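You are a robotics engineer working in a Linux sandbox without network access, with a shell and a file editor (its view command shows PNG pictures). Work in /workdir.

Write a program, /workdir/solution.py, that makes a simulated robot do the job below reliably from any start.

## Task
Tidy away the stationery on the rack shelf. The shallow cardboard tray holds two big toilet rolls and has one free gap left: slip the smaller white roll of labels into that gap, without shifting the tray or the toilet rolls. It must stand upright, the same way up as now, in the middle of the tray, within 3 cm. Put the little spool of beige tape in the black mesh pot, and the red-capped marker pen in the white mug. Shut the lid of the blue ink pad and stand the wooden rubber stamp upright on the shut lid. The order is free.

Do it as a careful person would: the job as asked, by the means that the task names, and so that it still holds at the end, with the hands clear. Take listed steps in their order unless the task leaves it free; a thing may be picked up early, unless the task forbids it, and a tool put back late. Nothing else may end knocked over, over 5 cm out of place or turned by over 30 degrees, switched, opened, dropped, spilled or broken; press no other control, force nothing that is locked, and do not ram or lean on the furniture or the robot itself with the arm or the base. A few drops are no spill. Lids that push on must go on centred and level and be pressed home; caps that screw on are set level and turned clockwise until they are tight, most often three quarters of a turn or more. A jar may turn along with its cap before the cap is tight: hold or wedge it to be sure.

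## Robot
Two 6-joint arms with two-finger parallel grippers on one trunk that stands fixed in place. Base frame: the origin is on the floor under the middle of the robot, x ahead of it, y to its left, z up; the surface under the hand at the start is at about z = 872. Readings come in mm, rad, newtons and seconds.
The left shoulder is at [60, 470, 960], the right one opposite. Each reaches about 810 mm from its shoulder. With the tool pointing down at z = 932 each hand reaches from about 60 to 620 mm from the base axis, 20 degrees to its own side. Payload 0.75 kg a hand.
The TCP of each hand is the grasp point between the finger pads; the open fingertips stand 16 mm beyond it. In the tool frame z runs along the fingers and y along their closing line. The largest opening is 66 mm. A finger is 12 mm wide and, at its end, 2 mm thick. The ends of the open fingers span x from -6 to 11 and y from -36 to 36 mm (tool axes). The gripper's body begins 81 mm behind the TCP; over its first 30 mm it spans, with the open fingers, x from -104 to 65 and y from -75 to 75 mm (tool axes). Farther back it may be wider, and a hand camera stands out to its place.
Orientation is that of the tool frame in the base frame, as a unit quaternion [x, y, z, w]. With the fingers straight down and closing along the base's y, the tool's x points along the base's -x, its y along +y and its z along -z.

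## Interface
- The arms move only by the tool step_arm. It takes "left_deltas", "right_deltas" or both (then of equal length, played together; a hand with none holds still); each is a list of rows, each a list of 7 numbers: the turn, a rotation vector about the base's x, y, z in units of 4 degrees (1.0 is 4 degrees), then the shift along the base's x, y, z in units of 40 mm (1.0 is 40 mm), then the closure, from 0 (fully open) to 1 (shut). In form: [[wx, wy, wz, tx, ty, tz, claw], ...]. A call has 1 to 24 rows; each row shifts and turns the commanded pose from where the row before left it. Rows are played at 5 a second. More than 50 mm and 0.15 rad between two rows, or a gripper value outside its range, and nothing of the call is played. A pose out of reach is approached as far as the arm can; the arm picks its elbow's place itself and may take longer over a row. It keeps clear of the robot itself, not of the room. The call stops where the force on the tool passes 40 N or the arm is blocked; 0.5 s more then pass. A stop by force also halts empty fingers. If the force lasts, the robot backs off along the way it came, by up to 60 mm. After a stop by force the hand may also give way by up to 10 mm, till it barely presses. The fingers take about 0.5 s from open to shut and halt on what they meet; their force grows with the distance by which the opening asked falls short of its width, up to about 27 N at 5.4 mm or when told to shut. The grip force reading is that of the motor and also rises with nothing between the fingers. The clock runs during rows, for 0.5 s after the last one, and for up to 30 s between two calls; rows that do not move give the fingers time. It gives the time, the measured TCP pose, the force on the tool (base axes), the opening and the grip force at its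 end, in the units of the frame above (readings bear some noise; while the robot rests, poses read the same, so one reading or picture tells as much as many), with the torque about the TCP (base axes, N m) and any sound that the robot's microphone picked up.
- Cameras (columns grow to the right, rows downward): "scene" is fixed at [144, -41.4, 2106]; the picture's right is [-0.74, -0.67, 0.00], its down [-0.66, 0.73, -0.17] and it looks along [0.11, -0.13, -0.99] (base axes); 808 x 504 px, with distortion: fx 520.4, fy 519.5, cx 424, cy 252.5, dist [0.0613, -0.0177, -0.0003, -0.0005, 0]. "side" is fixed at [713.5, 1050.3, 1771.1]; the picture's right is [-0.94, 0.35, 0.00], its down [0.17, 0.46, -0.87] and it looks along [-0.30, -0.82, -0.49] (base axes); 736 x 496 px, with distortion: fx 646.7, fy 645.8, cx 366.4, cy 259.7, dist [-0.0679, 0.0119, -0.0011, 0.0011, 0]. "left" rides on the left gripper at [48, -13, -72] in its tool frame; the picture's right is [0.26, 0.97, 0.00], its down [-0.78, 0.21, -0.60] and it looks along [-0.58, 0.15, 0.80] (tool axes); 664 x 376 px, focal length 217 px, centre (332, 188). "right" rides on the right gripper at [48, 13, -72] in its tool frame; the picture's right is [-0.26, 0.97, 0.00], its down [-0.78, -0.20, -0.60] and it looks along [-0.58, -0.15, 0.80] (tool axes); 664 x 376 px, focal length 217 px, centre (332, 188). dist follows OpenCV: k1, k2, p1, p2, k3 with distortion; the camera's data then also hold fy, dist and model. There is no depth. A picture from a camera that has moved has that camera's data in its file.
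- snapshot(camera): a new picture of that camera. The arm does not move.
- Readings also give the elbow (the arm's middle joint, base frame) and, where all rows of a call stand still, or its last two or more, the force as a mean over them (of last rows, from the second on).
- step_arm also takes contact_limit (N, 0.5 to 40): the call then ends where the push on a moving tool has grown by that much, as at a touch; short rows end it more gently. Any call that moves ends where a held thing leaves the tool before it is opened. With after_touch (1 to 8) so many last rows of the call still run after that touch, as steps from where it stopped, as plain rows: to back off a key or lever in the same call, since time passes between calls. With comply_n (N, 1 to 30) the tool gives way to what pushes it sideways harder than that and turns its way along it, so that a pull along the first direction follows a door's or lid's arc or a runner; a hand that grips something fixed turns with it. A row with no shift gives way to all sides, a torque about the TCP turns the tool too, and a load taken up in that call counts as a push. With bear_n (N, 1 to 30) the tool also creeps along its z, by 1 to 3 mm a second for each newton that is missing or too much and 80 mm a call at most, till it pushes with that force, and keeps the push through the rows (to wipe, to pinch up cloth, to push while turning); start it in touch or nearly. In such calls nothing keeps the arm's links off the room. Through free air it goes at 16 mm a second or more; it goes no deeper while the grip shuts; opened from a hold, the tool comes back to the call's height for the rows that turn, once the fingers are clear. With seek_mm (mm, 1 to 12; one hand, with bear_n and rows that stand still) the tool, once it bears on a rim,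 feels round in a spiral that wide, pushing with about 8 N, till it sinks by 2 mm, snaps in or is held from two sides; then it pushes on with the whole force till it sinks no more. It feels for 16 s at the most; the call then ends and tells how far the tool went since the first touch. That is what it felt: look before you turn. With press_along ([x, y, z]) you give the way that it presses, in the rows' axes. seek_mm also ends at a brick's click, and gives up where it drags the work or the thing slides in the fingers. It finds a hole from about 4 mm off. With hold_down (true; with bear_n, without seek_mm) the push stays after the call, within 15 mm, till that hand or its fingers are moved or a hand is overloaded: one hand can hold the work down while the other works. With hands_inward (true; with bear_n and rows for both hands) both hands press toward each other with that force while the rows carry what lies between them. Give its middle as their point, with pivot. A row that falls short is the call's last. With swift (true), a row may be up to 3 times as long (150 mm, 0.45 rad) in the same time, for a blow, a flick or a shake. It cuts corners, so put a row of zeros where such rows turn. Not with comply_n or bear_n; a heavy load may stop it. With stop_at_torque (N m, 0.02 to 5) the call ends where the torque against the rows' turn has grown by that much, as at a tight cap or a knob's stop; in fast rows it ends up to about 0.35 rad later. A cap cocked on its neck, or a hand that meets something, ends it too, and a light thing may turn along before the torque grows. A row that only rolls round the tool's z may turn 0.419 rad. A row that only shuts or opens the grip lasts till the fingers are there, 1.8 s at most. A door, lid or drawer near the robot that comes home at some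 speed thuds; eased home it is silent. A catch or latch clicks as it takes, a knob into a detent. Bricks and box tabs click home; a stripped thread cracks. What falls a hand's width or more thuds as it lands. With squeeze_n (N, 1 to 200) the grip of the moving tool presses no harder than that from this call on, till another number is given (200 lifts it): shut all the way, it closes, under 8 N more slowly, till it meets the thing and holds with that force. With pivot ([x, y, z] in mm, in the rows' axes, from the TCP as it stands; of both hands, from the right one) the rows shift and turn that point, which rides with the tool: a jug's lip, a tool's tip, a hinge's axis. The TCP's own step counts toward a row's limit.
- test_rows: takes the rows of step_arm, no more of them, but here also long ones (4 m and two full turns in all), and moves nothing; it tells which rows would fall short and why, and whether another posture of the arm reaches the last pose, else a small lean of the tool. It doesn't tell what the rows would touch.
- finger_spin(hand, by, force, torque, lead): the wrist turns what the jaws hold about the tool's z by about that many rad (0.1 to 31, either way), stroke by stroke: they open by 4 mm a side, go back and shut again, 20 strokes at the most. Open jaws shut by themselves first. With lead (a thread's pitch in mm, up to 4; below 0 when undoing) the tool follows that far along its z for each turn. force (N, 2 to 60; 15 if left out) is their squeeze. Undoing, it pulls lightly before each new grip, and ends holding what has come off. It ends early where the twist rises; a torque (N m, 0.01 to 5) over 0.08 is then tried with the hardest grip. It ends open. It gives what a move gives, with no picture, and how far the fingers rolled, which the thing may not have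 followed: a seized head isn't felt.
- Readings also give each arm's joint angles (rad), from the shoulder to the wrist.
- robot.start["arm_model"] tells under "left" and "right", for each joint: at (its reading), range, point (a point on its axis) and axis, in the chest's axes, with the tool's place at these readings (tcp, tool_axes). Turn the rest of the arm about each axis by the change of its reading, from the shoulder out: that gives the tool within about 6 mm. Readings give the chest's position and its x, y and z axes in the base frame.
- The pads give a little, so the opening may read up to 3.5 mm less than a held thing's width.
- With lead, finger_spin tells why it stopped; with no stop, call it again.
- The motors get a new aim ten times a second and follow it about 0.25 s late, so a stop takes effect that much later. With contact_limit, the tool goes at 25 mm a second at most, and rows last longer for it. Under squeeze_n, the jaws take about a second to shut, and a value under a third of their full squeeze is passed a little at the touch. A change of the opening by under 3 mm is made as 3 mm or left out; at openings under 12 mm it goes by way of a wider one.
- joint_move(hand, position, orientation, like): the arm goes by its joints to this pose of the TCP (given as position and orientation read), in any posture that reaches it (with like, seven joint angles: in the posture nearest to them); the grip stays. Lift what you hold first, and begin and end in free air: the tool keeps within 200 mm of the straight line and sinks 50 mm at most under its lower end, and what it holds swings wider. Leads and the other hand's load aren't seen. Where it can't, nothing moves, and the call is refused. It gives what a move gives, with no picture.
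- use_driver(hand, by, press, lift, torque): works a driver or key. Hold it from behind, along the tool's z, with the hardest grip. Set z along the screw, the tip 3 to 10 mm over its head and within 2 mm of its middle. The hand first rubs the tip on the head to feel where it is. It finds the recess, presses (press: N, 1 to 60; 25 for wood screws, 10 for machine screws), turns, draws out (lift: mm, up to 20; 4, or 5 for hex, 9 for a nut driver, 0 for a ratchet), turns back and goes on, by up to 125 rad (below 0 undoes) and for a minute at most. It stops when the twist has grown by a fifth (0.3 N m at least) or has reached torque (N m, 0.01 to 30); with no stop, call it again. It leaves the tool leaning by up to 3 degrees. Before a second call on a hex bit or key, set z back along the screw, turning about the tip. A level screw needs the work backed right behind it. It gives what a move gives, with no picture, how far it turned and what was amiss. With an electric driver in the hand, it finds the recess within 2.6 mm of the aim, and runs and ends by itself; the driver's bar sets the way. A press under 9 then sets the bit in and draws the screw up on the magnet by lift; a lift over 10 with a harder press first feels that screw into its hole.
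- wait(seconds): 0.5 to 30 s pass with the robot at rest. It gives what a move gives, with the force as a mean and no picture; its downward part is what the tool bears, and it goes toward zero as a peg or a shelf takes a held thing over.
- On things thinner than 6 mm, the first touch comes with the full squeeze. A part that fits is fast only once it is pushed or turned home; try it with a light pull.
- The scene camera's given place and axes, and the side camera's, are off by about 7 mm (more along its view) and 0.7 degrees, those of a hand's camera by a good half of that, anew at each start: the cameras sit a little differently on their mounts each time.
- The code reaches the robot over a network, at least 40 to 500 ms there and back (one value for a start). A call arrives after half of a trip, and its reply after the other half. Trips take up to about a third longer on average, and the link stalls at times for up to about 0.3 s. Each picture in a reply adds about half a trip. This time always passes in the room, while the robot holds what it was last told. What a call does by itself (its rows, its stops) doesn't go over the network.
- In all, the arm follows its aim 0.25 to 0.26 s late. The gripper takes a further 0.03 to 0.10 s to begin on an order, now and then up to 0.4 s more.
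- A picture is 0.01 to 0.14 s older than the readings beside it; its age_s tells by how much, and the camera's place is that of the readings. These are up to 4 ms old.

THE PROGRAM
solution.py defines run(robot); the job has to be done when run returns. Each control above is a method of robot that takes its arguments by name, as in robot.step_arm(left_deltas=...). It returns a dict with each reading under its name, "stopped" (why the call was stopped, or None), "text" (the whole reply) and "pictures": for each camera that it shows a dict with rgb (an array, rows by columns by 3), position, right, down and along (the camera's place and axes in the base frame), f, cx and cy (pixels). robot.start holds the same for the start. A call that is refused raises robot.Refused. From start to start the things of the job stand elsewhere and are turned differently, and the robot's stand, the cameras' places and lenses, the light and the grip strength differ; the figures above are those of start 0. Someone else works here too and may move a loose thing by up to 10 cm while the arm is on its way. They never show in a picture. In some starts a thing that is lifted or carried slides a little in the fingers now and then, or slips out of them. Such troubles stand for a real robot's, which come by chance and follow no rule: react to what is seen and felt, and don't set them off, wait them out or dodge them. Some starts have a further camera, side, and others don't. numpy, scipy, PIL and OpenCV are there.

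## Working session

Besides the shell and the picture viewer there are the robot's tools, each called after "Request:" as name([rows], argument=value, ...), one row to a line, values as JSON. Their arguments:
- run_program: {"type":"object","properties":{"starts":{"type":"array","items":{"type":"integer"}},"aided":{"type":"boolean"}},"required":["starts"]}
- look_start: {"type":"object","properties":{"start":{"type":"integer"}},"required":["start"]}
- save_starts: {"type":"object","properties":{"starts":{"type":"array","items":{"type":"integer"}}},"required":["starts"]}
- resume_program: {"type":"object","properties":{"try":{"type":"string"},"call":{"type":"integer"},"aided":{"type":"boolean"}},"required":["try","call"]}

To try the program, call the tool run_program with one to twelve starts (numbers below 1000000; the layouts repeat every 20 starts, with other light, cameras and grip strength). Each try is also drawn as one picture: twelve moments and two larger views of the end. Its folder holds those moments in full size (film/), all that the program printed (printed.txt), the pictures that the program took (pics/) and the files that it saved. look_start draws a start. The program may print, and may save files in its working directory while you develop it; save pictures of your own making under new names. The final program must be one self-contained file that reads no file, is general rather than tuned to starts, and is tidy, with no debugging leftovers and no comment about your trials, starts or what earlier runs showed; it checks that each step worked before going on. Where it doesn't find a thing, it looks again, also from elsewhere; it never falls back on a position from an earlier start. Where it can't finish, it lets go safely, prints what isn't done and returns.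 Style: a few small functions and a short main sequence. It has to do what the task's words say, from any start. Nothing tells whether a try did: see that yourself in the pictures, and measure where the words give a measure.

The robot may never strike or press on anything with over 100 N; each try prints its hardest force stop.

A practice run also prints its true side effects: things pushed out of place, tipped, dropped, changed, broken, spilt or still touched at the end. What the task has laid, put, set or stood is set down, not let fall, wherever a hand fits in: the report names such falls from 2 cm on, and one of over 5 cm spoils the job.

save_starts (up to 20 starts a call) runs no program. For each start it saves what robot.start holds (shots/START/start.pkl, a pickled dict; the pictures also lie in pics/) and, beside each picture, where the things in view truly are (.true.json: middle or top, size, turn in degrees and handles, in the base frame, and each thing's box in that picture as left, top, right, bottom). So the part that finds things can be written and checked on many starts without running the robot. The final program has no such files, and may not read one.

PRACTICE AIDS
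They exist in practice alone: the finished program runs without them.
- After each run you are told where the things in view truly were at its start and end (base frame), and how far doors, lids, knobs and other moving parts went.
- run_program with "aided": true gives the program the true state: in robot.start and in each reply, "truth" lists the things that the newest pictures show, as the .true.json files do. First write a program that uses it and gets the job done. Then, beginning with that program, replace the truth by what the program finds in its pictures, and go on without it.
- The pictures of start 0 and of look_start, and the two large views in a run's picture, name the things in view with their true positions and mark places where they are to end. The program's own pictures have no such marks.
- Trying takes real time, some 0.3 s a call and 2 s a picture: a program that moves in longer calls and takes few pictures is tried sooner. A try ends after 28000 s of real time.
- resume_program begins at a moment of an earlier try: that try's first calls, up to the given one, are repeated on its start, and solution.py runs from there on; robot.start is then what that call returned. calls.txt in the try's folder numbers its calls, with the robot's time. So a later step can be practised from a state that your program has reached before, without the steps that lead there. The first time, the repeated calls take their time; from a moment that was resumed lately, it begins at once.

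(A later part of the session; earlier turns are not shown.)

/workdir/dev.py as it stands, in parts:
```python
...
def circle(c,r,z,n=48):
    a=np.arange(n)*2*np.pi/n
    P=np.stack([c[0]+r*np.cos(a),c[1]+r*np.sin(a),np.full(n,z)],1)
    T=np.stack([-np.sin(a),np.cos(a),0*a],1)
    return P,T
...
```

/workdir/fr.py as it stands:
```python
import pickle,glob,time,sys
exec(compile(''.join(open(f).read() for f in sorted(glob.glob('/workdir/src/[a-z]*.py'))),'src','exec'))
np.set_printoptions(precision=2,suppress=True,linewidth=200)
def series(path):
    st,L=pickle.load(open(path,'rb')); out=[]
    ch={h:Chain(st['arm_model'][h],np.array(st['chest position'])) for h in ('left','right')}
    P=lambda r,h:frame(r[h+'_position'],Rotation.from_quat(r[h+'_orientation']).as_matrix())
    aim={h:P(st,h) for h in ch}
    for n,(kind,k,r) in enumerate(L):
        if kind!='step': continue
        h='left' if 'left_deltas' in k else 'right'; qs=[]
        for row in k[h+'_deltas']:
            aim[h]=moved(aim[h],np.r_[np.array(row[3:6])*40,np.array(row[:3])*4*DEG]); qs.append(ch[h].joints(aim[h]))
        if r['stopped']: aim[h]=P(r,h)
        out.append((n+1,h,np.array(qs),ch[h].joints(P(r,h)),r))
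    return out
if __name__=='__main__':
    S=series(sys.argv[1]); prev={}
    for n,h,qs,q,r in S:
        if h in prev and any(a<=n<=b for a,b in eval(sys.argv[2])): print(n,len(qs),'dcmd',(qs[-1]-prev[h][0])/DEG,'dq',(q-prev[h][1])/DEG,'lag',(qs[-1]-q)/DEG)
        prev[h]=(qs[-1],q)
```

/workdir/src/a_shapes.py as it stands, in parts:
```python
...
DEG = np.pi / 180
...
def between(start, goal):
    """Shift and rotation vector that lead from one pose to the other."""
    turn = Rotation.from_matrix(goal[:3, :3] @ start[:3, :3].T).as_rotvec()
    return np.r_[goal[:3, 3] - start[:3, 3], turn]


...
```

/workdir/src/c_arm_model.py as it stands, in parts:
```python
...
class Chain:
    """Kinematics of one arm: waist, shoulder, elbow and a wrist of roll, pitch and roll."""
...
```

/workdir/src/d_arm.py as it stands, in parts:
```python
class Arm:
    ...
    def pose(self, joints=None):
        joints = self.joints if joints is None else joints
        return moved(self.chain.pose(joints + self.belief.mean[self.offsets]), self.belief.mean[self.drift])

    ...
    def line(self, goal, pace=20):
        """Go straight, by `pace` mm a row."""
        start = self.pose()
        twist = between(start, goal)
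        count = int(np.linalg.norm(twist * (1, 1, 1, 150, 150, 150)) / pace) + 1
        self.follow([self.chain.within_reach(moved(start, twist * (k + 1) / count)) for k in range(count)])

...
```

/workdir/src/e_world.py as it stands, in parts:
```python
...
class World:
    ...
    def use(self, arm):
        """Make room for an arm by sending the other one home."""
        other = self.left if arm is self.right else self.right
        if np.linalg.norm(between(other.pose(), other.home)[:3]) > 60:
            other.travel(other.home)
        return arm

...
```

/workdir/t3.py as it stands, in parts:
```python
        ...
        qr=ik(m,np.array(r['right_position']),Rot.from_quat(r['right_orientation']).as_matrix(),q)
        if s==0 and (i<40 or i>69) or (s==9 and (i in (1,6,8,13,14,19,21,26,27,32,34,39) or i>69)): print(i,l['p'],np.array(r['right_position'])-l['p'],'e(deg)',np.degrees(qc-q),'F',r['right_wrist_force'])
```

```bash
cd /workdir && grep -v "stops so far: [0-9], the hardest at 44 N$" runs/006_start9/printed.txt | cut -c1-170 | sed -n 100,260p
```

```text
      plan 30.7 [-1.39]
   [97] settle x4 err [ 1.4 -3.2 -1.1 -0.7 -0.3 -0.1] F[17.7, 11.4, 5.8]
[98] t=174.4 r [ 456. -253. 1044.] w24 0.9s: labe 0.49/0.6[ 435.9 -253.8  988.4]tilt1 toil 0.59/0.3 mug 0.45/0.8 tape 0.86/0.8
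        label true [ 439. -254. 1014.] tilt 1 err [-3.   0.6  0.4]
        toile true [ 488. -340.  925.] tilt 0 err [-3.2  0.3 -0.2]
   [102] settle x4 err [ 1.1 -3.  -0.2 -0.7 -0.3 -0.2] F[-12.3, -5.9, -8.6]
[103] t=181.3 r [ 466. -253. 1007.] w24 1.0s: labe 0.52/0.6[ 446.7 -252.9  951.4]tilt1 toil 0.52/0.3 mug 0.29/0.7 tape 0.83/0.7
        label true [ 450. -253.  977.] tilt 2 err [-3.4  0.4  0.4]
        toile true [ 488. -340.  925.] tilt 0 err [-3.2  0.3 -0.2]
   [107] settle x4 err [ 1.5 -2.3  2.3 -0.6 -0.3 -0.2] F[3.8, 2.8, -5.9]
[108] t=187.9 r [ 477. -252.  974.] w24 1.1s: labe 0.48/0.5[ 457.8 -251.9  918.9]tilt1 toil 0.46/0.3 tape 0.61/0.3 !mug 0.19/0.6
        label true [ 461. -253.  944.] tilt 2 err [-3.4  1.4  0.9]
        toile true [ 488. -340.  925.] tilt 0 err [-3.1  0.4 -0.2]
   [112] settle x4 err [ 1.8 -3.7 -1.9 -0.5 -0.3 -0.2] F[9.4, 5.8, -3.1]
[113] t=194.5 r [ 486. -253.  941.] w24 0.9s: labe 0.45/0.3[ 466.4 -252.4  886.1]tilt1 toil 0.38/0.3
        label true [ 469. -254.  912.] tilt 2 err [-2.9  1.6  0.1]
        toile true [ 488. -340.  925.] tilt 0 err [-3.2  0.3 -0.2]
   [117] settle x4 err [-0.4 -0.9 -0.3 -0.5 -0.1  0. ] F[6.8, 2.3, 12.5]
   [118] grip 37 -> 36.8 F0.0
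   [121] grip 66.0 -> 65.9 F0.1
[123] t=211.9 r [ 474. -520. 1078.] w66 1.2s: mug 0.59/1.0
        label true [ 469. -250.  902.] tilt 0 err [-1.8 -0.7  0.1]
        toile true [ 488. -340.  925.] tilt 0 err [-3.2  0.5 -0.2]
[125] t=215.5 r [ 311. -491. 1084.] w66 0.8s: toil 0.62/0.6 mug 0.53/0.5 mark 0.81/0.9
        label true [ 469. -250.  902.] tilt 0 err [-1.8 -0.7  0.1]
        toile true [ 488. -340.  925.] tilt 0 err [-3.2  0.6 -0.2]
      plan 7.0 [-1.93, -0.1, 0.04, -0.54, -0.07, 2.05]
== marker pen: right tool z [ 33.7   5.4 -94. ] q [  2.1 -29.5 154.4   5.2  34.4  -9.8] (3s)
[128] t=223.6 r [ 277. -454.  950.] w66 1.2s: toil 0.42/0.3 mug 0.48/1.0 mark 0.70/1.0
        marke true [ 312. -447.  881.] tilt 0 err [-3.4 -0.8 -0.2]
        mug true [ 459.4 -506.2  919. ] tilt 0 err [-2.9  1.3  0.2]
   [129] grip 36 -> 35.8 F0.1
   [133] settle x4 err [-0.7 -1.5 -2.5 -0.9  0.3  0.7] F[-0.9, -2.5, 8.1]
[134] t=231.3 r [ 277. -453.  914.] w36 0.7s: mug 0.57/0.6 mark 0.62/1.0
        marke true [ 312. -447.  881.] tilt 0 err [-3.4 -0.9 -0.3]
        mug true [ 459.4 -506.2  919. ] tilt 0 err [-2.9  1.3  0.2]
   [135] settle x1 err [ 0.2  0.2  0.6  0.9  0.  -1. ] F[-1.0, 1.9, 8.2]
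[136] t=233.8 r [ 278. -452.  892.] w36 0.7s: mug 0.57/0.6 mark 0.58/1.0
        marke true [ 312. -447.  881.] tilt 0 err [-3.4 -0.9 -0.3]
        mug true [ 459.4 -506.2  919. ] tilt 0 err [-2.7  1.3  0.2]
   [137] grip 0 -> 19.0 F32.9
[139] t=237.9 r [ 280. -455.  910.] w19 0.9s: mug 0.62/0.5 !mark 0.28/0.6[ 267.4 -457.4  889.4]tilt1
        marke true [ 315. -450.  899.] tilt 2 err [-4.4 -0.3 -0.4]
        mug true [ 459.4 -506.2  919. ] tilt 0 err [-2.7  1.3  0.2]
[142] t=244.7 r [ 433. -573. 1071.] w19 0.9s: toil 0.75/0.4 mug 0.61/1.0 !mark 0.20/0.6[ 413.4 -571.9 1057.1]tilt21
        marke true [ 461. -575. 1050.] tilt 21 err [-3.6  0.1 -0.1]
        mug true [ 459.4 -506.2  919. ] tilt 0 err [-3.1  0.8  0.2]
      plan 6.9 [-1.83, -0.11, 0.01, -3.55, 0.1, 2.0]
   [145] settle x1 err [ 0.3 -0.9  0.4 -0.1  0.3 -0.4] F[15.0, -8.7, 2.6]
[146] t=257.6 r [ 452. -509. 1096.] w19 1.3s: mark 0.48/0.6[ 456.3 -487.4 1106.4]tilt83 toil 0.66/0.4 toil 0.72/0.7 ink  0.78/1.0@100 mug 0.63/0.4 mesh 0.62/0.4 stam 0.69
        marke true [ 457. -500. 1063.] tilt 83 err [-4.  -1.   0.9]
        mug true [ 459.4 -506.2  919. ] tilt 0 err [-2.7  1.4  0.2]
   [150] settle x4 err [ 0.2 -0.2  1.4  0.5 -0.2 -0.2] F[13.6, -6.7, 0.3]
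[151] t=264.5 r [ 454. -506. 1060.] w19 1.2s: mark 0.47/0.6[ 458.  -484.3 1070.5]tilt85 toil 0.64/0.5 toil 0.71/0.7 ink  0.78/0.9@100 mug 0.71/0.4 stam 0.68/1.0 !tape 0.4
        marke true [ 459. -497. 1027.] tilt 84 err [-3.8 -0.1  0.8]
        mug true [ 459.4 -506.2  919. ] tilt 0 err [-2.7  1.3  0.3]
   [155] settle x4 err [ 1.1  0.4  0.7  0.8  0.1 -0.5] F[13.8, -7.5, -2.4]
[156] t=271.4 r [ 455. -506. 1025.] w19 1.0s: mark 0.46/0.4[ 458.5 -485.  1035.8]tilt84 toil 0.70/0.7 toil 0.64/0.4 ink  0.76/0.8@100 mug 0.57/0.3 tape 0.48/1.0 stam 0.66
        marke true [ 459. -497.  993.] tilt 84 err [-3.6 -1.5  0.2]
        mug true [ 459.4 -506.2  919. ] tilt 0 err [-2.7  1.3  0.3]
   [160] settle x4 err [ 2.2  1.5  3.6  0.7 -0.3 -0.1] F[-3.5, 0.7, -8.1]
[161] t=277.9 r [ 456. -503. 1000.] w19 1.1s: toil 0.66/0.7 ink  0.73/0.7@100 stam 0.62/1.0 !tape 0.32/1.0
        marke true [ 461. -494.  967.] tilt 85 err [-4.  -1.2  0.9]
        mug true [ 459.4 -506.2  919. ] tilt 0 err [-2.7  1.3  0.3]
   [165] settle x4 err [ 2.1  1.4  0.1  0.2 -0.3 -0.5] F[13.5, -8.9, -3.4]
   [166] grip 30 -> 30.0 F0.0
   [169] grip 66.0 -> 65.9 F0.0
[171] t=296.6 r [ 471. -520. 1038.] w66 0.8s: mug 0.60/1.0
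        marke true [ 461. -500.  946.] tilt 90 err [-4.5  3.7  5.9]
        mug true [ 459.5 -506.5  919. ] tilt 0 err [-2.9  1.6  0.3]
[173] t=301.9 r [ 515.  -14. 1037.] w66 1.3s: toil 0.77/0.3 mesh 0.71/1.0
        marke true [ 461. -500.  946.] tilt 90 err [-4.5  3.7  5.9]
        mug true [ 459.5 -506.5  919. ] tilt 0 err [-3.   1.5  0.3]
[175] t=305.8 r [ 305. -176. 1084.] w66 1.1s: toil 0.61/1.0 ink  0.70/0.5@100 labe 0.66/0.9 mug 0.73/0.5 mesh 0.64/0.4 tape 0.92/1.0 stam 0.73/0.5
        marke true [ 461. -500.  946.] tilt 90 err [-4.5  3.7  5.9]
        mug true [ 459.5 -506.5  919. ] tilt 0 err [-2.9  0.3  0.3]
      plan 51.1 [-0.03, 0.2, -0.17, 5.8, 5.83, 32.41]
      plan 44.8 [-0.19, 0.09, -0.06, 2.04, 7.92, 30.62]
      plan 66.5 [2.77, -0.29, -0.3, 3.1, 1.37, 2.04]
== tape spool: right tool z [ 22.   26.2 -94. ] q [ 51.6  -3.4 124.4  -0.1  38.1   2.3] (21s)
[178] t=331.7 r [ 289. -182.  982.] w66 0.9s: toil 0.47/0.3 ink  0.58/0.5@100 labe 0.51/0.5 mesh 0.56/1.0 tape 0.86/1.0 stam 0.82/0.4
        tape  true [ 292. -182.  893.] tilt 0 err [-2.7  0.  -0.2]
        mesh  true [536. -17. 921.] tilt 0 err [-2.1 -0.3 -0. ]
   [179] grip 26 -> 26.0 F0.1
   [183] settle x4 err [ 0.3 -0.3 -1.4 -0.3 -0.6  0.5] F[3.8, 2.6, 4.2]
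[184] t=339.7 r [ 290. -182.  947.] w26 0.8s: mesh 0.57/0.8 tape 0.87/1.0 stam 0.76/0.7
        tape  true [ 292. -182.  893.] tilt 0 err [-2.7  0.  -0.2]
        mesh  true [536. -17. 921.] tilt 0 err [-2.  -0.2 -0. ]
   [188] settle x4 err [ 0.5 -1.2 -0.  -0.3 -0.2  0.5] F[-5.9, -8.5, -3.1]
[189] t=346.1 r [ 290. -182.  923.] w26 0.9s: mesh 0.59/0.8 tape 0.79/0.7 stam 0.70/0.6
        tape  true [ 293. -182.  893.] tilt 2 err [-3.7  0.  -0.2]
        mesh  true [536. -17. 921.] tilt 0 err [-1.8 -0.1 -0. ]
   [190] grip 0 -> 5.7 F33.0
[192] t=350.1 r [ 288. -181.  939.] w6 0.8s: tape 0.78/0.7[ 287.7 -182.5  886.6]tilt1 stam 0.76/1.0
        tape  true [ 291. -183.  908.] tilt 1 err [-3.1  0.7 -0.4]
        mesh  true [536. -17. 921.] tilt 0 err [-1.8 -0.1 -0. ]
[195] t=357.2 r [ 516.   52. 1035.] w6 0.7s: tape 0.67/0.7[522.   77.9 990.7]tilt32 mesh 0.58/0.9
        tape  true [ 520.   68. 1009.] tilt 32 err [-1.2 -0.6 -0.4]
        mesh  true [536. -17. 921.] tilt 0 err [-2.  -0.2 -0. ]
      plan 42.2 [-0.13, 0.07, -0.09, 3.19, 2.29, 32.0]
   [200] settle x3 err [ 1.2 -0.2 -0.2  0.  -0.6  0.2] F[5.4, 4.5, 3.7]
[201] t=372.4 r [ 535.  -16. 1073.] w6 0.7s: tape 0.67/0.7[ 546.4   -6.2 1023.9]tilt20 mesh 0.78/0.3
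        tape  true [ 543.  -11. 1044.] tilt 20 err [-1.9  0.2 -0.3]
        mesh  true [536. -17. 921.] tilt 0 err [-2.  -0.2 -0. ]
   [205] settle x4 err [  3.2  -1.3 -12.9  -0.9  -0.4  -0.3] F[-14.5, -14.2, -7.0]
[206] t=380.1 r [ 538.  -18. 1025.] w6 0.9s: tape 0.76/0.7[546.1 -11.6 974.7]tilt14 mesh 0.69/0.5
        tape  true [544. -15. 996.] tilt 14 err [-2.   0.2 -1. ]
        mesh  true [536. -17. 921.] tilt 0 err [-2.1 -0.3 -0. ]
setback: the tape spool has slid in the fingers
   [207] grip 65.9 -> 65.9 F0.1
   [208] grip 66.0 -> 65.9 F0.0
   [209] grip 30 -> 29.7 F0.1
   [210] grip 66.0 -> 65.7 F0.1
[212] t=389.5 r [ 510.  -16. 1066.] w66 1.6s: toil 0.71/0.4 mesh 0.64/0.9
        tape  true [547. -15. 896.] tilt 28 err [-5.2  0.4 99. ]
        mesh  true [536. -17. 921.] tilt 0 err [-2.1 -0.2  0. ]
[214] t=392.9 r [ 525. -140. 1098.] w66 0.9s: toil 0.79/0.5 mesh 0.62/0.7
        tape  true [547. -15. 896.] tilt 28 err [-5.2  0.4 99. ]
        mesh  true [536. -17. 921.] tilt 0 err [-2.2 -0.2  0. ]
[216] t=395.7 r [ 421.  -90. 1122.] w66 1.1s: toil 0.83/0.7 toil 0.73/0.9 ink  0.60/0.4@100 labe 0.65/0.7 mesh 0.63/0.9
        tape  true [547. -15. 896.] tilt 28 err [-5.2  0.4 99. ]
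        mesh  true [536. -17. 921.] tilt 0 err [-2.4 -0.2  0.1]
[219] t=404.4 l [ 430.  132. 1106.] w66 1.1s: ink  0.85/0.4@100 mesh 0.50/0.5
        tape  true [547. -15. 896.] tilt 28 err [-5.2  0.4 99. ]
        mesh  true [536. -17. 921.] tilt 0 err [-2.1 -0.5  0.1]
[222] t=414.8 r [ 281.  -68. 1111.] w66 1.4s: toil 0.74/0.3 toil 0.65/0.6 ink  0.83/0.8@100 mug 0.55/1.0 mesh 0.46/1.0 stam 0.86/1.0
        tape  true [547. -15. 896.] tilt 28 err [-5.2  0.4 98.9]
        mesh  true [536. -17. 921.] tilt 0 err [-2.4 -0.4  0. ]
[225] t=425.2 l [ 313.  128. 1113.] w66 1.3s: ink  0.89/0.8@100 mesh 0.59/1.0 stam 0.63/0.3
        tape  true [547. -15. 896.] tilt 28 err [-5.2  0.4 98.9]
        mesh  true [536. -17. 921.] tilt 0 err [-3.5  0.5  0. ]
[228] t=433.8 r [ 444. -290. 1111.] w66 1.3s: toil 0.78/1.0 toil 0.78/0.4 ink  0.55/0.4@100 labe 0.73/1.0 mug 0.58/1.0
        tape  true [547. -15. 896.] tilt 28 err [-5.2  0.4 98.9]
        mesh  true [536. -17. 921.] tilt 0 err [-3.6  0.5  0. ]
[231] t=443.7 l [ 201.   43. 1112.] w66 1.4s: toil 0.56/0.6 ink  0.88/1.0@100 mesh 0.44/0.9 stam 0.87/1.0
        tape  true [547. -15. 896.] tilt 28 err [-5.2  0.4 98.9]
        mesh  true [536. -17. 921.] tilt 0 err [-3.9  0.7  0. ]
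[234] t=453.9 r [ 282. -281. 1116.] w66 1.4s: toil 0.76/0.8 toil 0.57/0.5 ink  0.71/0.4@100 labe 0.61/1.0 mug 0.73/0.3 stam 0.83/1.0
        tape  true [547. -15. 896.] tilt 28 err [-5.2  0.4 98.9]
        mesh  true [536. -17. 921.] tilt 0 err [-3.9  0.7  0. ]
[236] t=457.8 r [ 196. -199. 1116.] w66 1.4s: toil 0.76/0.3 toil 0.56/0.9 labe 0.58/1.0 mesh 0.50/0.7 stam 0.88/0.9
        tape  true [547. -15. 896.] tilt 28 err [-5.2  0.4 98.9]
        mesh  true [536. -17. 921.] tilt 0 err [-3.9  0.7  0. ]
[238] t=463.3 r [ 565. -404. 1110.] w66 1.7s: toil 0.79/0.3 toil 0.72/0.3
        tape  true [547. -15. 896.] tilt 28 err [-5.2  0.4 98.9]
        mesh  true [536. -17. 921.] tilt 0 err [-3.9  0.7  0. ]
[240] t=469.2 r [ 207. -420. 1128.] w66 1.1s: toil 0.65/0.9 labe 0.53/0.5 mug 0.50/0.9 stam 0.79/0.7
        tape  true [547. -15. 896.] tilt 28 err [-5.2  0.4 98.9]
        mesh  true [536. -17. 921.] tilt 0 err [-3.8  0.8  0. ]
[242] t=474.3 r [ 492. -537. 1109.] w66 1.0s: toil 0.73/0.8 mug 0.76/1.0
        tape  true [547. -15. 896.] tilt 28 err [-5.2  0.4 98.9]
        mesh  true [536. -17. 921.] tilt 0 err [-3.8  0.7  0. ]
[244] t=478.4 r [ 300. -523. 1122.] w66 1.3s: mug 0.57/1.0
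        tape  true [547. -15. 896.] tilt 28 err [-5.2  0.4 98.9]
        mesh  true [536. -17. 921.] tilt 0 err [-3.9  0.7  0. ]
[246] t=482.1 r [ 402. -657. 1113.] w66 1.1s: toil 0.38/0.3 labe 0.51/0.2 mug 0.65/0.5
        tape  true [547. -15. 896.] tilt 28 err [-5.2  0.4 98.9]
        mesh  true [536. -17. 921.] tilt 0 err [-3.9  0.6  0. ]
[248] t=485.8 r [ 226. -663. 1122.] w66 1.2s: mug 0.46/0.5
        tape  true [547. -15. 896.] tilt 28 err [-5.2  0.4 98.9]
        mesh  true [536. -17. 921.] tilt 0 err [-3.9  0.6  0. ]
```

```bash
cd /workdir && export OMP_NUM_THREADS=1 && python fr.py runs/006_start9/log.pkl '[(29,38),(94,117),(147,165),(196,205)]' | cut -c1-200; grep -v "stops so far: [0-9], the hardest at 44 N$" runs/006_start9/printed.txt | cut -c1-170 | tail -75 | grep -v "tape  true\|mesh  true"
```

```text
29 2 dcmd [0. 0. 0. 0. 0. 0.] dq [-0.35  0.15  0.13  0.46 -0.08 -0.47] lag [-0.69  0.64  0.27  0.92 -0.95 -1.03]
30 3 dcmd [ 0.59  2.3   4.32 -1.25 -7.2   0.63] dq [ 0.37  2.09  4.33 -1.21 -7.07  0.43] lag [-0.47  0.85  0.26  0.88 -1.08 -0.82]
31 2 dcmd [-0.79  0.23 -0.65  2.   -0.1  -0.56] dq [-0.23  0.21  0.01  1.37 -0.14  0.13] lag [-1.02  0.87 -0.4   1.51 -1.04 -1.51]
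32 2 dcmd [-0.07  0.01 -0.35 -1.43  0.5  -0.29] dq [-0.24  0.06 -0.08 -1.   -0.01 -0.34] lag [-0.85  0.82 -0.67  1.08 -0.53 -1.46]
33 2 dcmd [ 0.68 -1.93  0.92  1.6   0.08  0.48] dq [ 0.27 -0.31  0.27  1.51  0.04  0.  ] lag [-0.44 -0.79 -0.02  1.18 -0.49 -0.98]
35 5 dcmd [-0.63  4.3   2.63 -1.87 -5.19 -0.55] dq [-0.34  1.99  2.11 -1.33 -4.18 -0.53] lag [-0.73  1.52  0.5   0.64 -1.5  -1.01]
36 2 dcmd [ 0.74  0.44  0.49  1.45 -0.73  0.89] dq [ 0.09 -0.17  0.23 -0.03 -0.64  0.58] lag [-0.08  2.13  0.76  2.12 -1.59 -0.71]
37 2 dcmd [ 0.14  0.64  0.22  0.46 -0.05 -0.53] dq [-0.04 -0.06  0.09  0.16 -0.12 -0.43] lag [ 0.09  2.82  0.9   2.42 -1.52 -0.8 ]
38 2 dcmd [0.16 0.69 0.15 0.31 0.53 0.76] dq [-0.03  0.05 -0.03  0.11  0.12 -0.08] lag [ 0.29  3.46  1.08  2.62 -1.1   0.03]
94 2 dcmd [-1.26 -3.31  4.2   3.08 -3.3  -0.78] dq [-0.79 -1.42  3.86  2.7  -3.37 -0.19] lag [-0.07 -2.25  0.56 -0.14  0.05 -0.05]
95 2 dcmd [ 0.57 -0.01 -1.46 -1.67  0.05 -0.22] dq [ 0.04 -0.02 -0.87 -1.14  0.07 -0.72] lag [ 0.46 -2.25 -0.04 -0.66  0.03  0.46]
96 2 dcmd [ 0.02 -0.04  1.31  1.51 -0.11  0.99] dq [0.18 0.06 0.18 1.05 0.17 0.78] lag [ 0.3  -2.35  1.09 -0.2  -0.25  0.66]
97 2 dcmd [-0.68 -0.08  0.19 -1.56 -0.25 -0.7 ] dq [-0.27 -0.08  0.39 -1.33 -0.34 -0.31] lag [-0.12 -2.35  0.89 -0.43 -0.16  0.28]
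99 5 dcmd [-0.39  3.21  5.11  1.51 -7.15 -0.27] dq [-0.57  1.27  5.33  1.32 -7.06 -0.25] lag [ 0.06 -0.4   0.67 -0.24 -0.25  0.26]
100 2 dcmd [ 0.73  0.3  -1.59 -1.83  0.33  0.48] dq [ 0.22  0.3  -1.22 -1.29  0.41  0.02] lag [ 0.57 -0.4   0.3  -0.78 -0.32  0.72]
101 2 dcmd [-0.16 -1.19  1.47  1.51 -0.65  0.09] dq [ 0.08 -0.05  0.89  0.94 -0.71 -0.01] lag [ 0.33 -1.54  0.88 -0.21 -0.27  0.82]
102 2 dcmd [-0.47  0.78 -1.23 -1.46  0.84  0.03] dq [-0.19  0.01 -0.25 -1.18  0.4   0.25] lag [ 0.04 -0.77 -0.1  -0.49  0.17  0.6 ]
104 5 dcmd [-0.51  2.99  3.76  1.66 -5.9  -0.98] dq [-0.55  2.28  3.07  1.53 -5.61 -0.68] lag [ 0.08 -0.06  0.59 -0.35 -0.11  0.3 ]
105 2 dcmd [ 0.56  0.41 -1.42 -1.94  0.73  0.55] dq [ 0.12  0.39 -0.58 -1.51  0.45  0.32] lag [ 0.52 -0.05 -0.25 -0.78  0.17  0.53]
106 2 dcmd [-0.59 -0.12  1.05  1.62 -0.75 -0.56] dq [-0.06  0.05  0.38  0.94 -0.55 -0.33] lag [ 0.   -0.22  0.42 -0.1  -0.03  0.29]
107 2 dcmd [-0.01 -1.73 -1.34 -1.38  0.88  0.56] dq [-0.06 -0.   -0.8  -1.05  0.88  0.39] lag [ 0.05 -1.94 -0.12 -0.43 -0.02  0.47]
109 4 dcmd [-0.51  4.33  3.02  1.83 -4.94 -1.16] dq [-0.41  2.42  2.28  1.68 -4.66 -0.76] lag [-0.05 -0.04  0.62 -0.28 -0.3   0.07]
110 2 dcmd [-0.05  0.18 -1.42 -1.96  0.74  0.5 ] dq [-0.22  0.17 -0.56 -1.38  0.33 -0.11] lag [ 0.12 -0.03 -0.24 -0.87  0.12  0.68]
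111 2 dcmd [ 0.68 -0.57  1.    1.45 -0.59  0.25] dq [ 0.52  0.02 -0.02  0.73  0.04  0.25] lag [ 0.28 -0.62  0.78 -0.14 -0.52  0.68]
112 2 dcmd [-0.88 -1.32  0.06 -1.29 -0.12 -0.4 ] dq [-0.63 -0.    0.41 -0.84 -0.51  0.05] lag [ 0.04 -1.94  0.42 -0.6  -0.13  0.23]
114 4 dcmd [ 0.59  3.31 -1.31  1.35 -0.43 -0.36] dq [ 0.26  1.19 -0.65  1.12 -0.46 -0.27] lag [ 0.37  0.17 -0.23 -0.37 -0.11  0.14]
115 3 dcmd [-0.66  0.28  1.18 -1.77 -0.1   0.08] dq [-0.1   0.25  0.25 -1.1  -0.32 -0.14] lag [-0.19  0.21  0.69 -1.04  0.11  0.35]
116 2 dcmd [-0.05  0.05 -0.82  1.36  0.76  0.49] dq [-0.21  0.03 -0.09  0.41  0.59  0.17] lag [-0.03  0.23 -0.04 -0.09  0.28  0.67]
117 2 dcmd [ 0.67  0.    0.82 -1.08 -0.87 -0.26] dq [ 0.3   0.    0.11 -0.6  -0.24  0.21] lag [ 0.34  0.22  0.67 -0.57 -0.35  0.2 ]
147 5 dcmd [ 1.04  4.26  4.37 -1.57 -2.7  -6.23] dq [ 0.76  2.    4.63 -1.21 -2.73 -6.41] lag [ 0.12  0.33  0.29 -0.66  0.18 -0.64]
148 2 dcmd [-0.74  0.46 -1.41  1.83  0.59  0.61] dq [-0.45  0.46 -0.34  1.57  0.17  0.12] lag [-0.17  0.33 -0.77 -0.41  0.59 -0.15]
149 2 dcmd [ 0.75 -0.43 -0.12 -1.8  -0.58  0.06] dq [ 0.48  0.03 -0.45 -1.52 -0.14  0.29] lag [ 0.09 -0.13 -0.45 -0.69  0.15 -0.38]
150 2 dcmd [-0.79 -1.48  1.22  1.76  0.58 -0.63] dq [-0.42 -0.02  0.36  1.25  0.22 -0.3 ] lag [-0.28 -1.59  0.41 -0.19  0.51 -0.7 ]
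152 5 dcmd [ 0.61  4.11  3.67 -2.2  -3.66 -5.2 ] dq [ 0.28  2.27  4.   -1.53 -3.3  -5.39] lag [ 0.04  0.25  0.08 -0.85  0.16 -0.51]
153 2 dcmd [-0.68  0.07 -1.5   1.52  0.71  0.66] dq [-0.36  0.18 -1.03  0.92  0.43  0.61] lag [-0.28  0.14 -0.38 -0.26  0.43 -0.46]
154 2 dcmd [ 0.71 -2.01  1.42 -1.46 -0.72 -0.79] dq [ 0.31  0.02  0.44 -1.08 -0.21 -0.74] lag [ 0.13 -1.89  0.6  -0.64 -0.08 -0.51]
155 2 dcmd [-0.64 -0.14  0.03  1.64 -0.02  0.8 ] dq [-0.2  -0.    0.21  1.41 -0.    0.56] lag [-0.31 -2.03  0.42 -0.41 -0.1  -0.27]
157 4 dcmd [-0.03  4.26  2.89 -1.11 -2.33 -5.33] dq [-0.12  1.88  3.18 -0.75 -2.46 -5.  ] lag [-0.22  0.35  0.12 -0.77  0.03 -0.6 ]
158 2 dcmd [ 0.61  0.55 -1.45  1.72  0.66  0.59] dq [ 0.34  0.55 -0.81  1.08  0.37  0.41] lag [ 0.06  0.35 -0.52 -0.13  0.32 -0.42]
159 2 dcmd [-0.74 -0.2   1.23 -1.41 -0.7  -0.67] dq [-0.49  0.05  0.51 -0.94 -0.34 -0.58] lag [-0.19  0.1   0.21 -0.6  -0.04 -0.51]
160 2 dcmd [ 0.76 -1.69 -1.21  1.56  0.65  0.79] dq [ 0.43 -0.02 -0.56  1.31  0.44  0.66] lag [ 0.15 -1.56 -0.45 -0.36  0.17 -0.39]
162 6 dcmd [-0.83  3.    2.29 -1.8  -1.81 -2.63] dq [-0.47  1.11  1.76 -1.23 -1.64 -2.66] lag [-0.22  0.32  0.08 -0.93 -0.   -0.36]
163 3 dcmd [ 0.75  0.03 -1.44  1.61  0.84  0.87] dq [ 0.5   0.12 -0.78  1.    0.27  0.63] lag [ 0.03  0.24 -0.58 -0.32  0.57 -0.12]
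164 2 dcmd [-0.77 -1.97  1.2  -1.45  0.1  -0.6 ] dq [-0.48  0.08  0.21 -1.05  0.6  -0.07] lag [-0.26 -1.81  0.41 -0.72  0.07 -0.65]
165 2 dcmd [ 0.73 -0.18  0.07  1.61 -1.05 -0.08] dq [ 0.4  -0.22  0.32  1.28 -1.08 -0.22] lag [ 0.07 -1.77  0.16 -0.4   0.1  -0.51]
196 2 dcmd [ 0.01 -3.09  2.05 -0.47 -1.66  0.1 ] dq [-0.09 -0.22  1.09 -0.43 -0.97  0.13] lag [ 0.39 -5.35  4.84 -1.49 -3.21  1.3 ]
197 8 dcmd [ -6.17  -4.87  -1.92   5.09  12.77 -48.38] dq [ -6.01  -3.79  -4.15   4.47  14.52 -47.48] lag [ 0.23 -6.42  7.07 -0.88 -4.96  0.41]
198 4 dcmd [ 1.28  0.01  3.91 -4.58 -4.06  2.54] dq [ 0.92 -1.61  5.68 -4.43 -5.32  1.74] lag [ 0.59 -4.8   5.3  -1.03 -3.7   1.2 ]
199 4 dcmd [-0.67 -1.58 -2.31  2.14  2.55  0.09] dq [-0.25 -0.15 -3.71  1.82  3.55  0.41] lag [ 0.17 -6.23  6.7  -0.71 -4.7   0.87]
200 4 dcmd [ 0.53  1.39  2.92 -1.61 -2.8  -0.77] dq [ 0.03 -0.73  3.59 -0.89 -3.17 -0.67] lag [ 0.66 -4.11  6.02 -1.43 -4.33  0.77]
202 6 dcmd [-0.67  2.34  0.82  1.5   2.44  0.74] dq [-0.18  1.41  1.1   0.73  2.32  0.65] lag [ 0.17 -3.18  5.73 -0.66 -4.21  0.85]
203 3 dcmd [ 0.42  1.47 -1.14 -1.29 -0.53 -0.68] dq [ 0.05  1.63 -1.53 -0.92 -0.28 -0.53] lag [ 0.54 -3.35  6.12 -1.03 -4.46  0.71]
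204 3 dcmd [-0.03 -1.57 -0.6   1.59  1.29  0.71] dq [-0.01  0.15 -1.37  1.64  1.77  0.23] lag [ 0.52 -5.07  6.9  -1.08 -4.94  1.18]
205 3 dcmd [ 0.01  1.8   1.25 -2.09 -1.75  0.18] dq [ 0.01 -0.    3.46 -2.03 -3.13  0.17] lag [ 0.51 -3.27  4.69 -1.14 -3.56  1.2 ]
   [336] grip 66.0 -> 65.9 F0.1
   [337] grip 65.7 -> 65.7 F0.1
   [338] grip 66.0 -> 65.7 F0.1
[341] t=718.6 l [ 341.   58. 1031.] w66 1.3s: toil 0.55/0.8 toil 0.51/0.8 ink  0.90/1.0@100 labe 0.47/0.5 mug 0.46/0.3 mesh 0.59/0.8 stam 0.67/0.7
      plan 12.6 [-0.85, 0.12, 0.23]
[344] t=726.2 l [384. -24. 989.] w66 1.1s: toil 0.51/0.7 toil 0.46/0.9 ink  0.75/0.4@100 labe 0.46/0.5 mug 0.36/0.6
   [345] grip 0 -> 0.0 F26.2
   [349] settle x4 err [ 0.3  0.4 -1.7  0.4 -0.4 -0. ] F[0.8, -2.1, -5.8]
   [354] settle x4 err [-1.5 -2.4  4.3 -0.6 -0.3 -0.4] F[-10.8, 11.4, 8.8]
   [357] grip 66.0 -> 65.9 F0.2
[359] t=753.8 l [ 340.   57. 1045.] w66 1.1s: toil 0.56/0.8 toil 0.51/0.8 ink  0.86/1.0@0 labe 0.48/0.5 mesh 0.56/0.8 stam 0.72/0.7 !mug 0.29/0.6
[361] t=756.4 l [ 340.   57. 1042.] w66 1.0s: toil 0.55/0.8 toil 0.52/0.8 ink  0.85/1.0@0 labe 0.48/0.5 mug 0.34/0.6 mesh 0.57/0.8 stam 0.72/0.7
[363] t=759.5 l [ 241.  -19. 1043.] w66 1.1s: toil 0.65/0.8 toil 0.56/0.4 ink  0.84/1.0@0 labe 0.58/0.7 mug 0.44/1.0 stam 0.87/1.0
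[365] t=762.1 l [ 251.  -17. 1038.] w66 1.2s: toil 0.64/0.8 toil 0.56/0.5 ink  0.84/1.0@0 labe 0.56/0.7 mug 0.47/1.0 stam 0.88/1.0
      plan 1.2 [3.13]
== stamp: left tool z [   0.   -0. -100.] q [-70.3  29.9  71.7   1.5  76.6 141.1] (1s)
[368] t=771.2 l [236.   8. 995.] w66 0.8s: stam 0.82/1.0
        stamp true [244.   1. 911.] tilt 0 err [-5.6  0.2 -0.3]
        ink p true [354.  40. 879.] tilt 0 err [-3.1  0.6  0.3]
   [369] grip 56 -> 56.0 F0.0
   [373] settle x4 err [ 4.   4.2 -0.6  0.6 -0.3 -0.2] F[2.2, -7.3, -3.7]
[374] t=779.1 l [236.   9. 959.] w56 0.7s: stam 0.80/1.0
        stamp true [244.   1. 911.] tilt 0 err [-5.6  0.1 -0.3]
        ink p true [354.  40. 879.] tilt 0 err [-3.1  0.5  0.3]
   [378] settle x4 err [ 5.2  1.9 -0.1  0.6 -0.8  0.4] F[5.5, -15.5, 0.0]
[379] t=785.6 l [238.   7. 934.] w56 0.7s: stam 0.76/1.0
        stamp true [244.   1. 911.] tilt 0 err [-5.5  0.1 -0.3]
        ink p true [354.  40. 879.] tilt 0 err [-3.1  0.5  0.3]
   [380] grip 0 -> 27.6 F33.1
[382] t=789.7 l [238.   5. 947.] w28 0.9s: stam 0.76/0.7[241.    1.6 884.1]tilt1
        stamp true [247.   3. 924.] tilt 0 err [-5.9 -0.7 -0.9]
        ink p true [354.  40. 879.] tilt 0 err [-3.1  0.5  0.3]
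[386] t=800.3 l [ 313.  -24. 1074.] w28 1.3s: stam 0.78/0.7[ 314.   -31.3 1012.7]tilt10 ink  0.83/0.8@0 mesh 0.37/0.4
        stamp true [ 314.  -27. 1052.] tilt 10 err [-3.6  1.2 -0.9]
        ink p true [354.  40. 879.] tilt 0 err [-3.   0.5  0.3]
      plan 1.1 [0.01]
   [391] settle x4 err [-0.8 -0.8  1.6 -0.5  0.4  0.2] F[19.0, -29.2, 11.9]
[392] t=811.2 l [ 350.   34. 1063.] w28 1.4s: stam 0.75/0.7[ 352.2   35.6 1000.2]tilt3 toil 0.52/0.6 toil 0.39/0.3 ink  0.83/0.6@0 mug 0.42/0.8 mesh 0.58/0.6
        stamp true [ 355.   37. 1040.] tilt 4 err [-3.7  0.3 -0.8]
        ink p true [354.  40. 879.] tilt 0 err [-2.9  0.4  0.3]
   [396] settle x4 err [-4.4 -2.9  0.7 -0.5  0.7 -0.2] F[-1.2, 2.0, 2.3]
[397] t=818.7 l [ 346.   32. 1025.] w28 1.1s: stam 0.80/0.7[345.9  36.  962.9]tilt0 toil 0.50/0.5 ink  0.83/0.7@0 labe 0.39/0.4 mesh 0.65/0.3
        stamp true [ 350.   35. 1003.] tilt 1 err [-3.9  1.  -1.1]
        ink p true [354.  40. 879.] tilt 0 err [-2.9  0.3  0.3]
   [401] settle x4 err [-5.  -2.1  2.  -0.6  0.6 -0.5] F[-10.5, 15.6, -6.1]
[402] t=825.7 l [346.  33. 992.] w28 1.0s: stam 0.79/0.7[345.2  36.9 929.4]tilt1 ink  0.83/0.7@0
        stamp true [349.  36. 970.] tilt 2 err [-3.4  1.1 -1.6]
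        ink p true [354.  40. 879.] tilt 0 err [-2.9  0.3  0.3]
   [406] settle x4 err [-4.1 -3.  -2.3 -0.3  0.3 -0.5] F[1.8, -3.3, 3.8]
[407] t=832.3 l [346.  32. 960.] w28 0.9s: stam 0.80/0.7[346.1  36.  897.6]tilt1 ink  0.84/0.7@0
        stamp true [350.  35. 938.] tilt 1 err [-3.7  1.3 -1.4]
        ink p true [354.  40. 879.] tilt 0 err [-2.8  0.3  0.3]
   [411] settle x4 err [-4.7 -3.1  0.7 -0.2  0.6  0.1] F[-10.3, 15.7, -2.0]
   [412] grip 44 -> 43.5 F0.1
   [416] grip 66.0 -> 65.7 F0.1
[418] t=850.3 l [ 335.   48. 1092.] w66 0.9s: ink  0.81/1.0@0 mesh 0.56/1.0 stam 0.86/1.0
        stamp true [349.  35. 928.] tilt 0 err [-3.6  0.7  0.5]
        ink p true [354.  40. 879.] tilt 0 err [-2.9  0.3  0.3]
[420] t=853.0 l [ 326.   37. 1077.] w66 1.1s: ink  0.81/1.0@0 mesh 0.53/1.0 stam 0.85/1.0
        stamp true [349.  35. 928.] tilt 0 err [-3.6  0.7  1.2]
        ink p true [354.  40. 879.] tilt 0 err [-2.9  0.3  0.3]
not done: the label roll is not in the gap; the tape is not in the pot
calls 422 sim 859.9 real 575
```

```bash
cd /workdir && export OMP_NUM_THREADS=1 && cat > fr3.py <<'EOF'
from fr import *
import matplotlib; matplotlib.use('Agg'); import matplotlib.pyplot as plt
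def jac(ch,q):
    return np.array([between(ch.pose(q),ch.pose(q+d))/1e-4 for d in 1e-4*np.eye(6)])
path=sys.argv[1]
st,L=pickle.load(open(path,'rb'))
S=series(path); ch=Chain(st['arm_model']['right'],np.array(st['chest position']))
D=[]
for n,h,qs,q,r in S:
    if h!='right' or n>194 or 35<=n<=40 or 60<=n<=65: continue
    W=np.r_[np.array(r['right_wrist_force'])/1000,r['right_moment']]
    D.append(np.r_[n,(qs[-1]-q)/DEG,jac(ch,q)@W])
D=np.array(D)
f,a=plt.subplots(2,3,figsize=(15,8))
for j in range(6):
    a.flat[j].scatter(D[:,1+j],D[:,7+j],c=D[:,0],s=10); a.flat[j].grid()
plt.savefig('my/fr3.png')
EOF
python fr3.py runs/006_start9/log.pkl
```

```text
Traceback (most recent call last):
  File "/workdir/fr3.py", line 2, in <module>
    import matplotlib; matplotlib.use('Agg'); import matplotlib.pyplot as plt
    ^^^^^^^^^^^^^^^^^
ModuleNotFoundError: No module named 'matplotlib'
```

```bash
cd /workdir && export OMP_NUM_THREADS=1 && cat > plot.py <<'EOF'
import cv2, numpy as np
def panel(series, w=500, h=330, title=''):
    im=np.full((h,w,3),255,np.uint8); X=np.concatenate([s[0] for s in series]); Y=np.concatenate([s[1] for s in series])
    x0,x1,y0,y1=X.min(),X.max()+1e-9,Y.min(),Y.max()+1e-9
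    f=lambda x,y:(int(45+(x-x0)/(x1-x0)*(w-55)),int(h-25-(y-y0)/(y1-y0)*(h-45)))
    def ticks(a,b):
        s=10**np.floor(np.log10((b-a)/4)); s*= [m for m in (1,2,5,10) if (b-a)/(s*m)<8][0]; return np.arange(np.ceil(a/s)*s,b,s)
    for t in ticks(x0,x1): cv2.line(im,f(t,y0),f(t,y1),(220,220,220)); cv2.putText(im,f'{t:.3g}',(f(t,y0)[0]-10,h-8),0,.38,(0,0,0))
    for t in ticks(y0,y1): cv2.line(im,f(x0,t),f(x1,t),(220,220,220)); cv2.putText(im,f'{round(t,6):.3g}',(2,f(x0,t)[1]+4),0,.38,(0,0,0))
    cols=[(200,0,0),(0,0,220),(0,150,0),(150,0,150),(0,140,200),(90,90,90)]
    for k,s in enumerate(series):
        P=[f(x,y) for x,y in zip(s[0],s[1])]
        for p in P: cv2.circle(im,p,2,cols[k%6],-1)
        if len(s)>2:
            for p,q in zip(P,P[1:]): cv2.line(im,p,q,cols[k%6],1)
    cv2.putText(im,title,(50,14),0,.5,(0,0,0)); return im
def sheet(panels,path,cols=3):
    panels=list(panels)
    while len(panels)%cols: panels.append(np.full_like(panels[0],255))
    cv2.imwrite(path,np.vstack([np.hstack(panels[i:i+cols]) for i in range(0,len(panels),cols)]))
EOF
sed -i 's/^import matplotlib.*/from plot import */; /^f,a=plt/,$d' fr3.py && cat >> fr3.py <<'EOF'
sheet([panel([(D[:,1+j],D[:,7+j])],title=f'joint {j}: torque vs lag') for j in range(6)],'my/fr3.png')
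EOF
python fr3.py runs/006_start9/log.pkl
```

```text
(no output)
```

View /workdir/my/fr3.png

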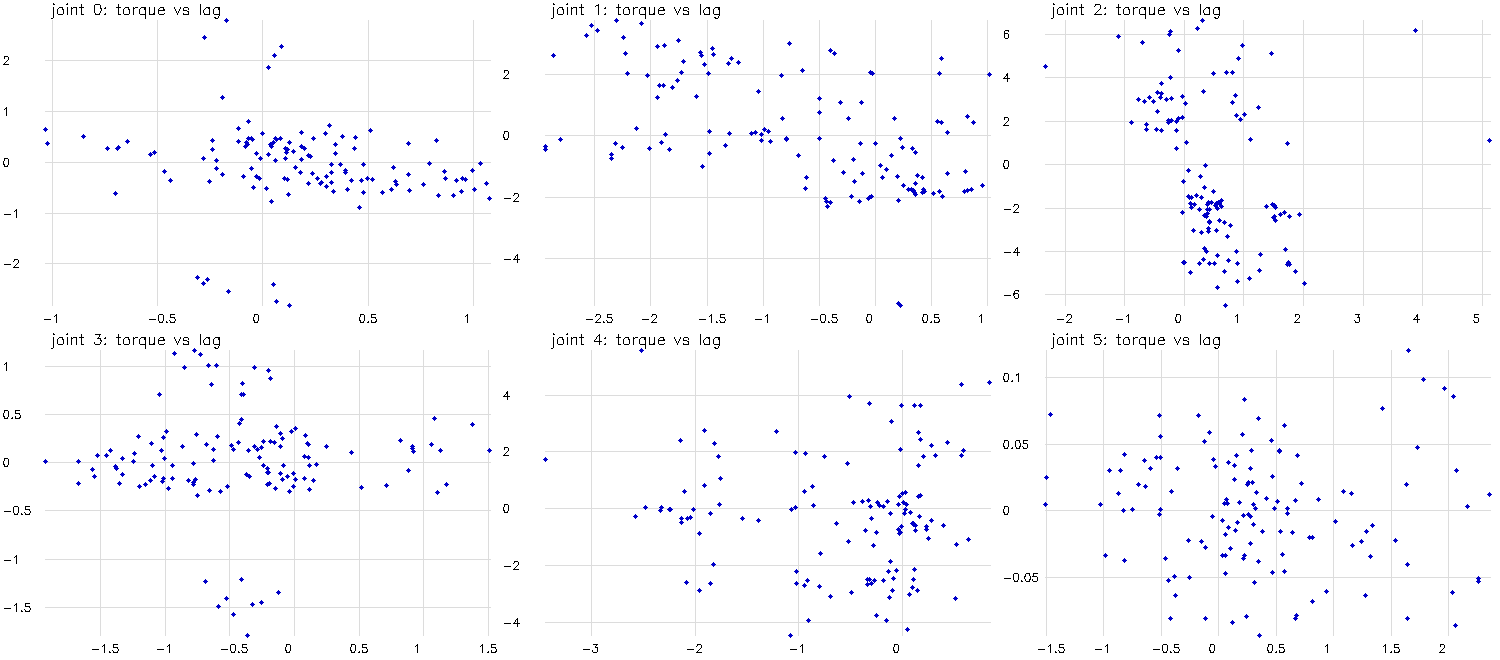

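```bash
cd /workdir && export OMP_NUM_THREADS=1 && cat > fr4.py <<'EOF'
from fr import *
path=sys.argv[1]
st,L=pickle.load(open(path,'rb'))
S=series(path); ch=Chain(st['arm_model']['right'],np.array(st['chest position']))
print(st['arm_model']['right'], ch.upper,ch.fore,ch.hand, st['right_position'],st['right_orientation'])
for n,h,qs,q,r in S:
    if h=='right' and (n%12==0 or 193<n<206): print(n,'q',(q/DEG).round(1),'ik-read',(q-r['right_joint angles'])/DEG,'lag',((qs[-1]-q)/DEG).round(1),'cart',between(ch.pose(q),ch.pose(qs[-1]))[:3].round(1))
EOF
python fr4.py runs/006_start9/log.pkl; python - <<'EOF'
import pickle
st,L=pickle.load(open('/workdir/runs/006_start9/log.pkl','rb'))
print(L[196][2]['text'])
EOF
```

```text
{'at': [0.85294, -0.05742, 0.0, 1.30743, 0.00087, 1.90031, 0.85172], 'range': [[-3.05433, 3.05433], [-1.81514, 1.22173], [0.0, 0.0], [0.03491, 3.10669], [-3.05433, 3.05433], [-1.8326, 2.19911], [-3.05433, 3.05433]], 'point': [[60.0, -470.0, -48.0], [60.0, -470.0, 0.0], [60.0, -470.0, 0.0], [87.8, -438.2, 302.9], [212.6, -295.2, 366.0], [275.1, -223.8, 397.5], [274.4, -224.4, 292.8]], 'axis': [[0.0, 0.0, 1.0], [-0.7532, 0.6578, 0.0], [0.0, 0.0, 0.0], [-0.7532, 0.6578, 0.0], [0.6242, 0.7148, 0.3154], [-0.7534, 0.6576, 0.0008], [-0.0063, -0.006, -1.0]], 'slides': [False, False, False, False, False, False, False], 'tcp': [273.9, -224.9, 197.8], 'tool_axes': [[-1.0, -0.0007, 0.0056], [-0.0007, 1.0, -0.006], [-0.0056, -0.006, -1.0]]} 305.830819244889 299.99634997779555 199.7066348422105 [273.9, -224.9, 1157.9] [0.0, 1.0, -0.003, -0.003]
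time: 367.2
left_position: [300.2, 469.7, 1157.4]
left_orientation: [-0.001, 1.0, -0.001, -0.005]
left_wrist_force: [0.4, 0.0, -0.8]
left_moment: [-0.02, 0.03, 0.02]
left_grip_width: 65.9
left_finger_force: 0.1
left_joint angles: [-0.002, -0.335, 0.0, 1.587, 0.003, 1.901, 0.0]
left_elbow: [17.0, 469.9, 1262.9]
right_position: [531.7, -13.9, 1075.5]
right_orientation: [-0.354, 0.877, 0.147, 0.289]
right_wrist_force: [-1.2, -0.1, -8.4]
right_moment: [0.18, -0.26, -0.08]
right_grip_width: 5.7
right_finger_force: 33.1
right_joint angles: [0.749, 0.764, 0.0, 0.475, 0.068, 1.246, -0.017]
right_elbow: [243.2, -299.1, 1135.0]
right joints allow a turn about the tool's z of: [2.967, -2.967]
chest position: [0.1, -0.1, 960.2]
chest axes: [[1.0, 0.0, 0.0], [0.0, 1.0, 0.0], [0.0, 0.0, 1.0]]
stops so far: 2, the hardest at 44 NTraceback (most recent call last):
  File "/workdir/fr4.py", line 7, in <module>
    if h=='right' and (n%12==0 or 193<n<206): print(n,'q',(q/DEG).round(1),'ik-read',(q-r['right_joint angles'])/DEG,'lag',((qs[-1]-q)/DEG).round(1),'cart',between(ch.pose(q),ch.pose(qs[-1]))[:3].round(1))
                                                                                      ~^~~~~~~~~~~~~~~~~~~~~~~~
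ValueError: operands could not be broadcast together with shapes (6,) (7,) 
```

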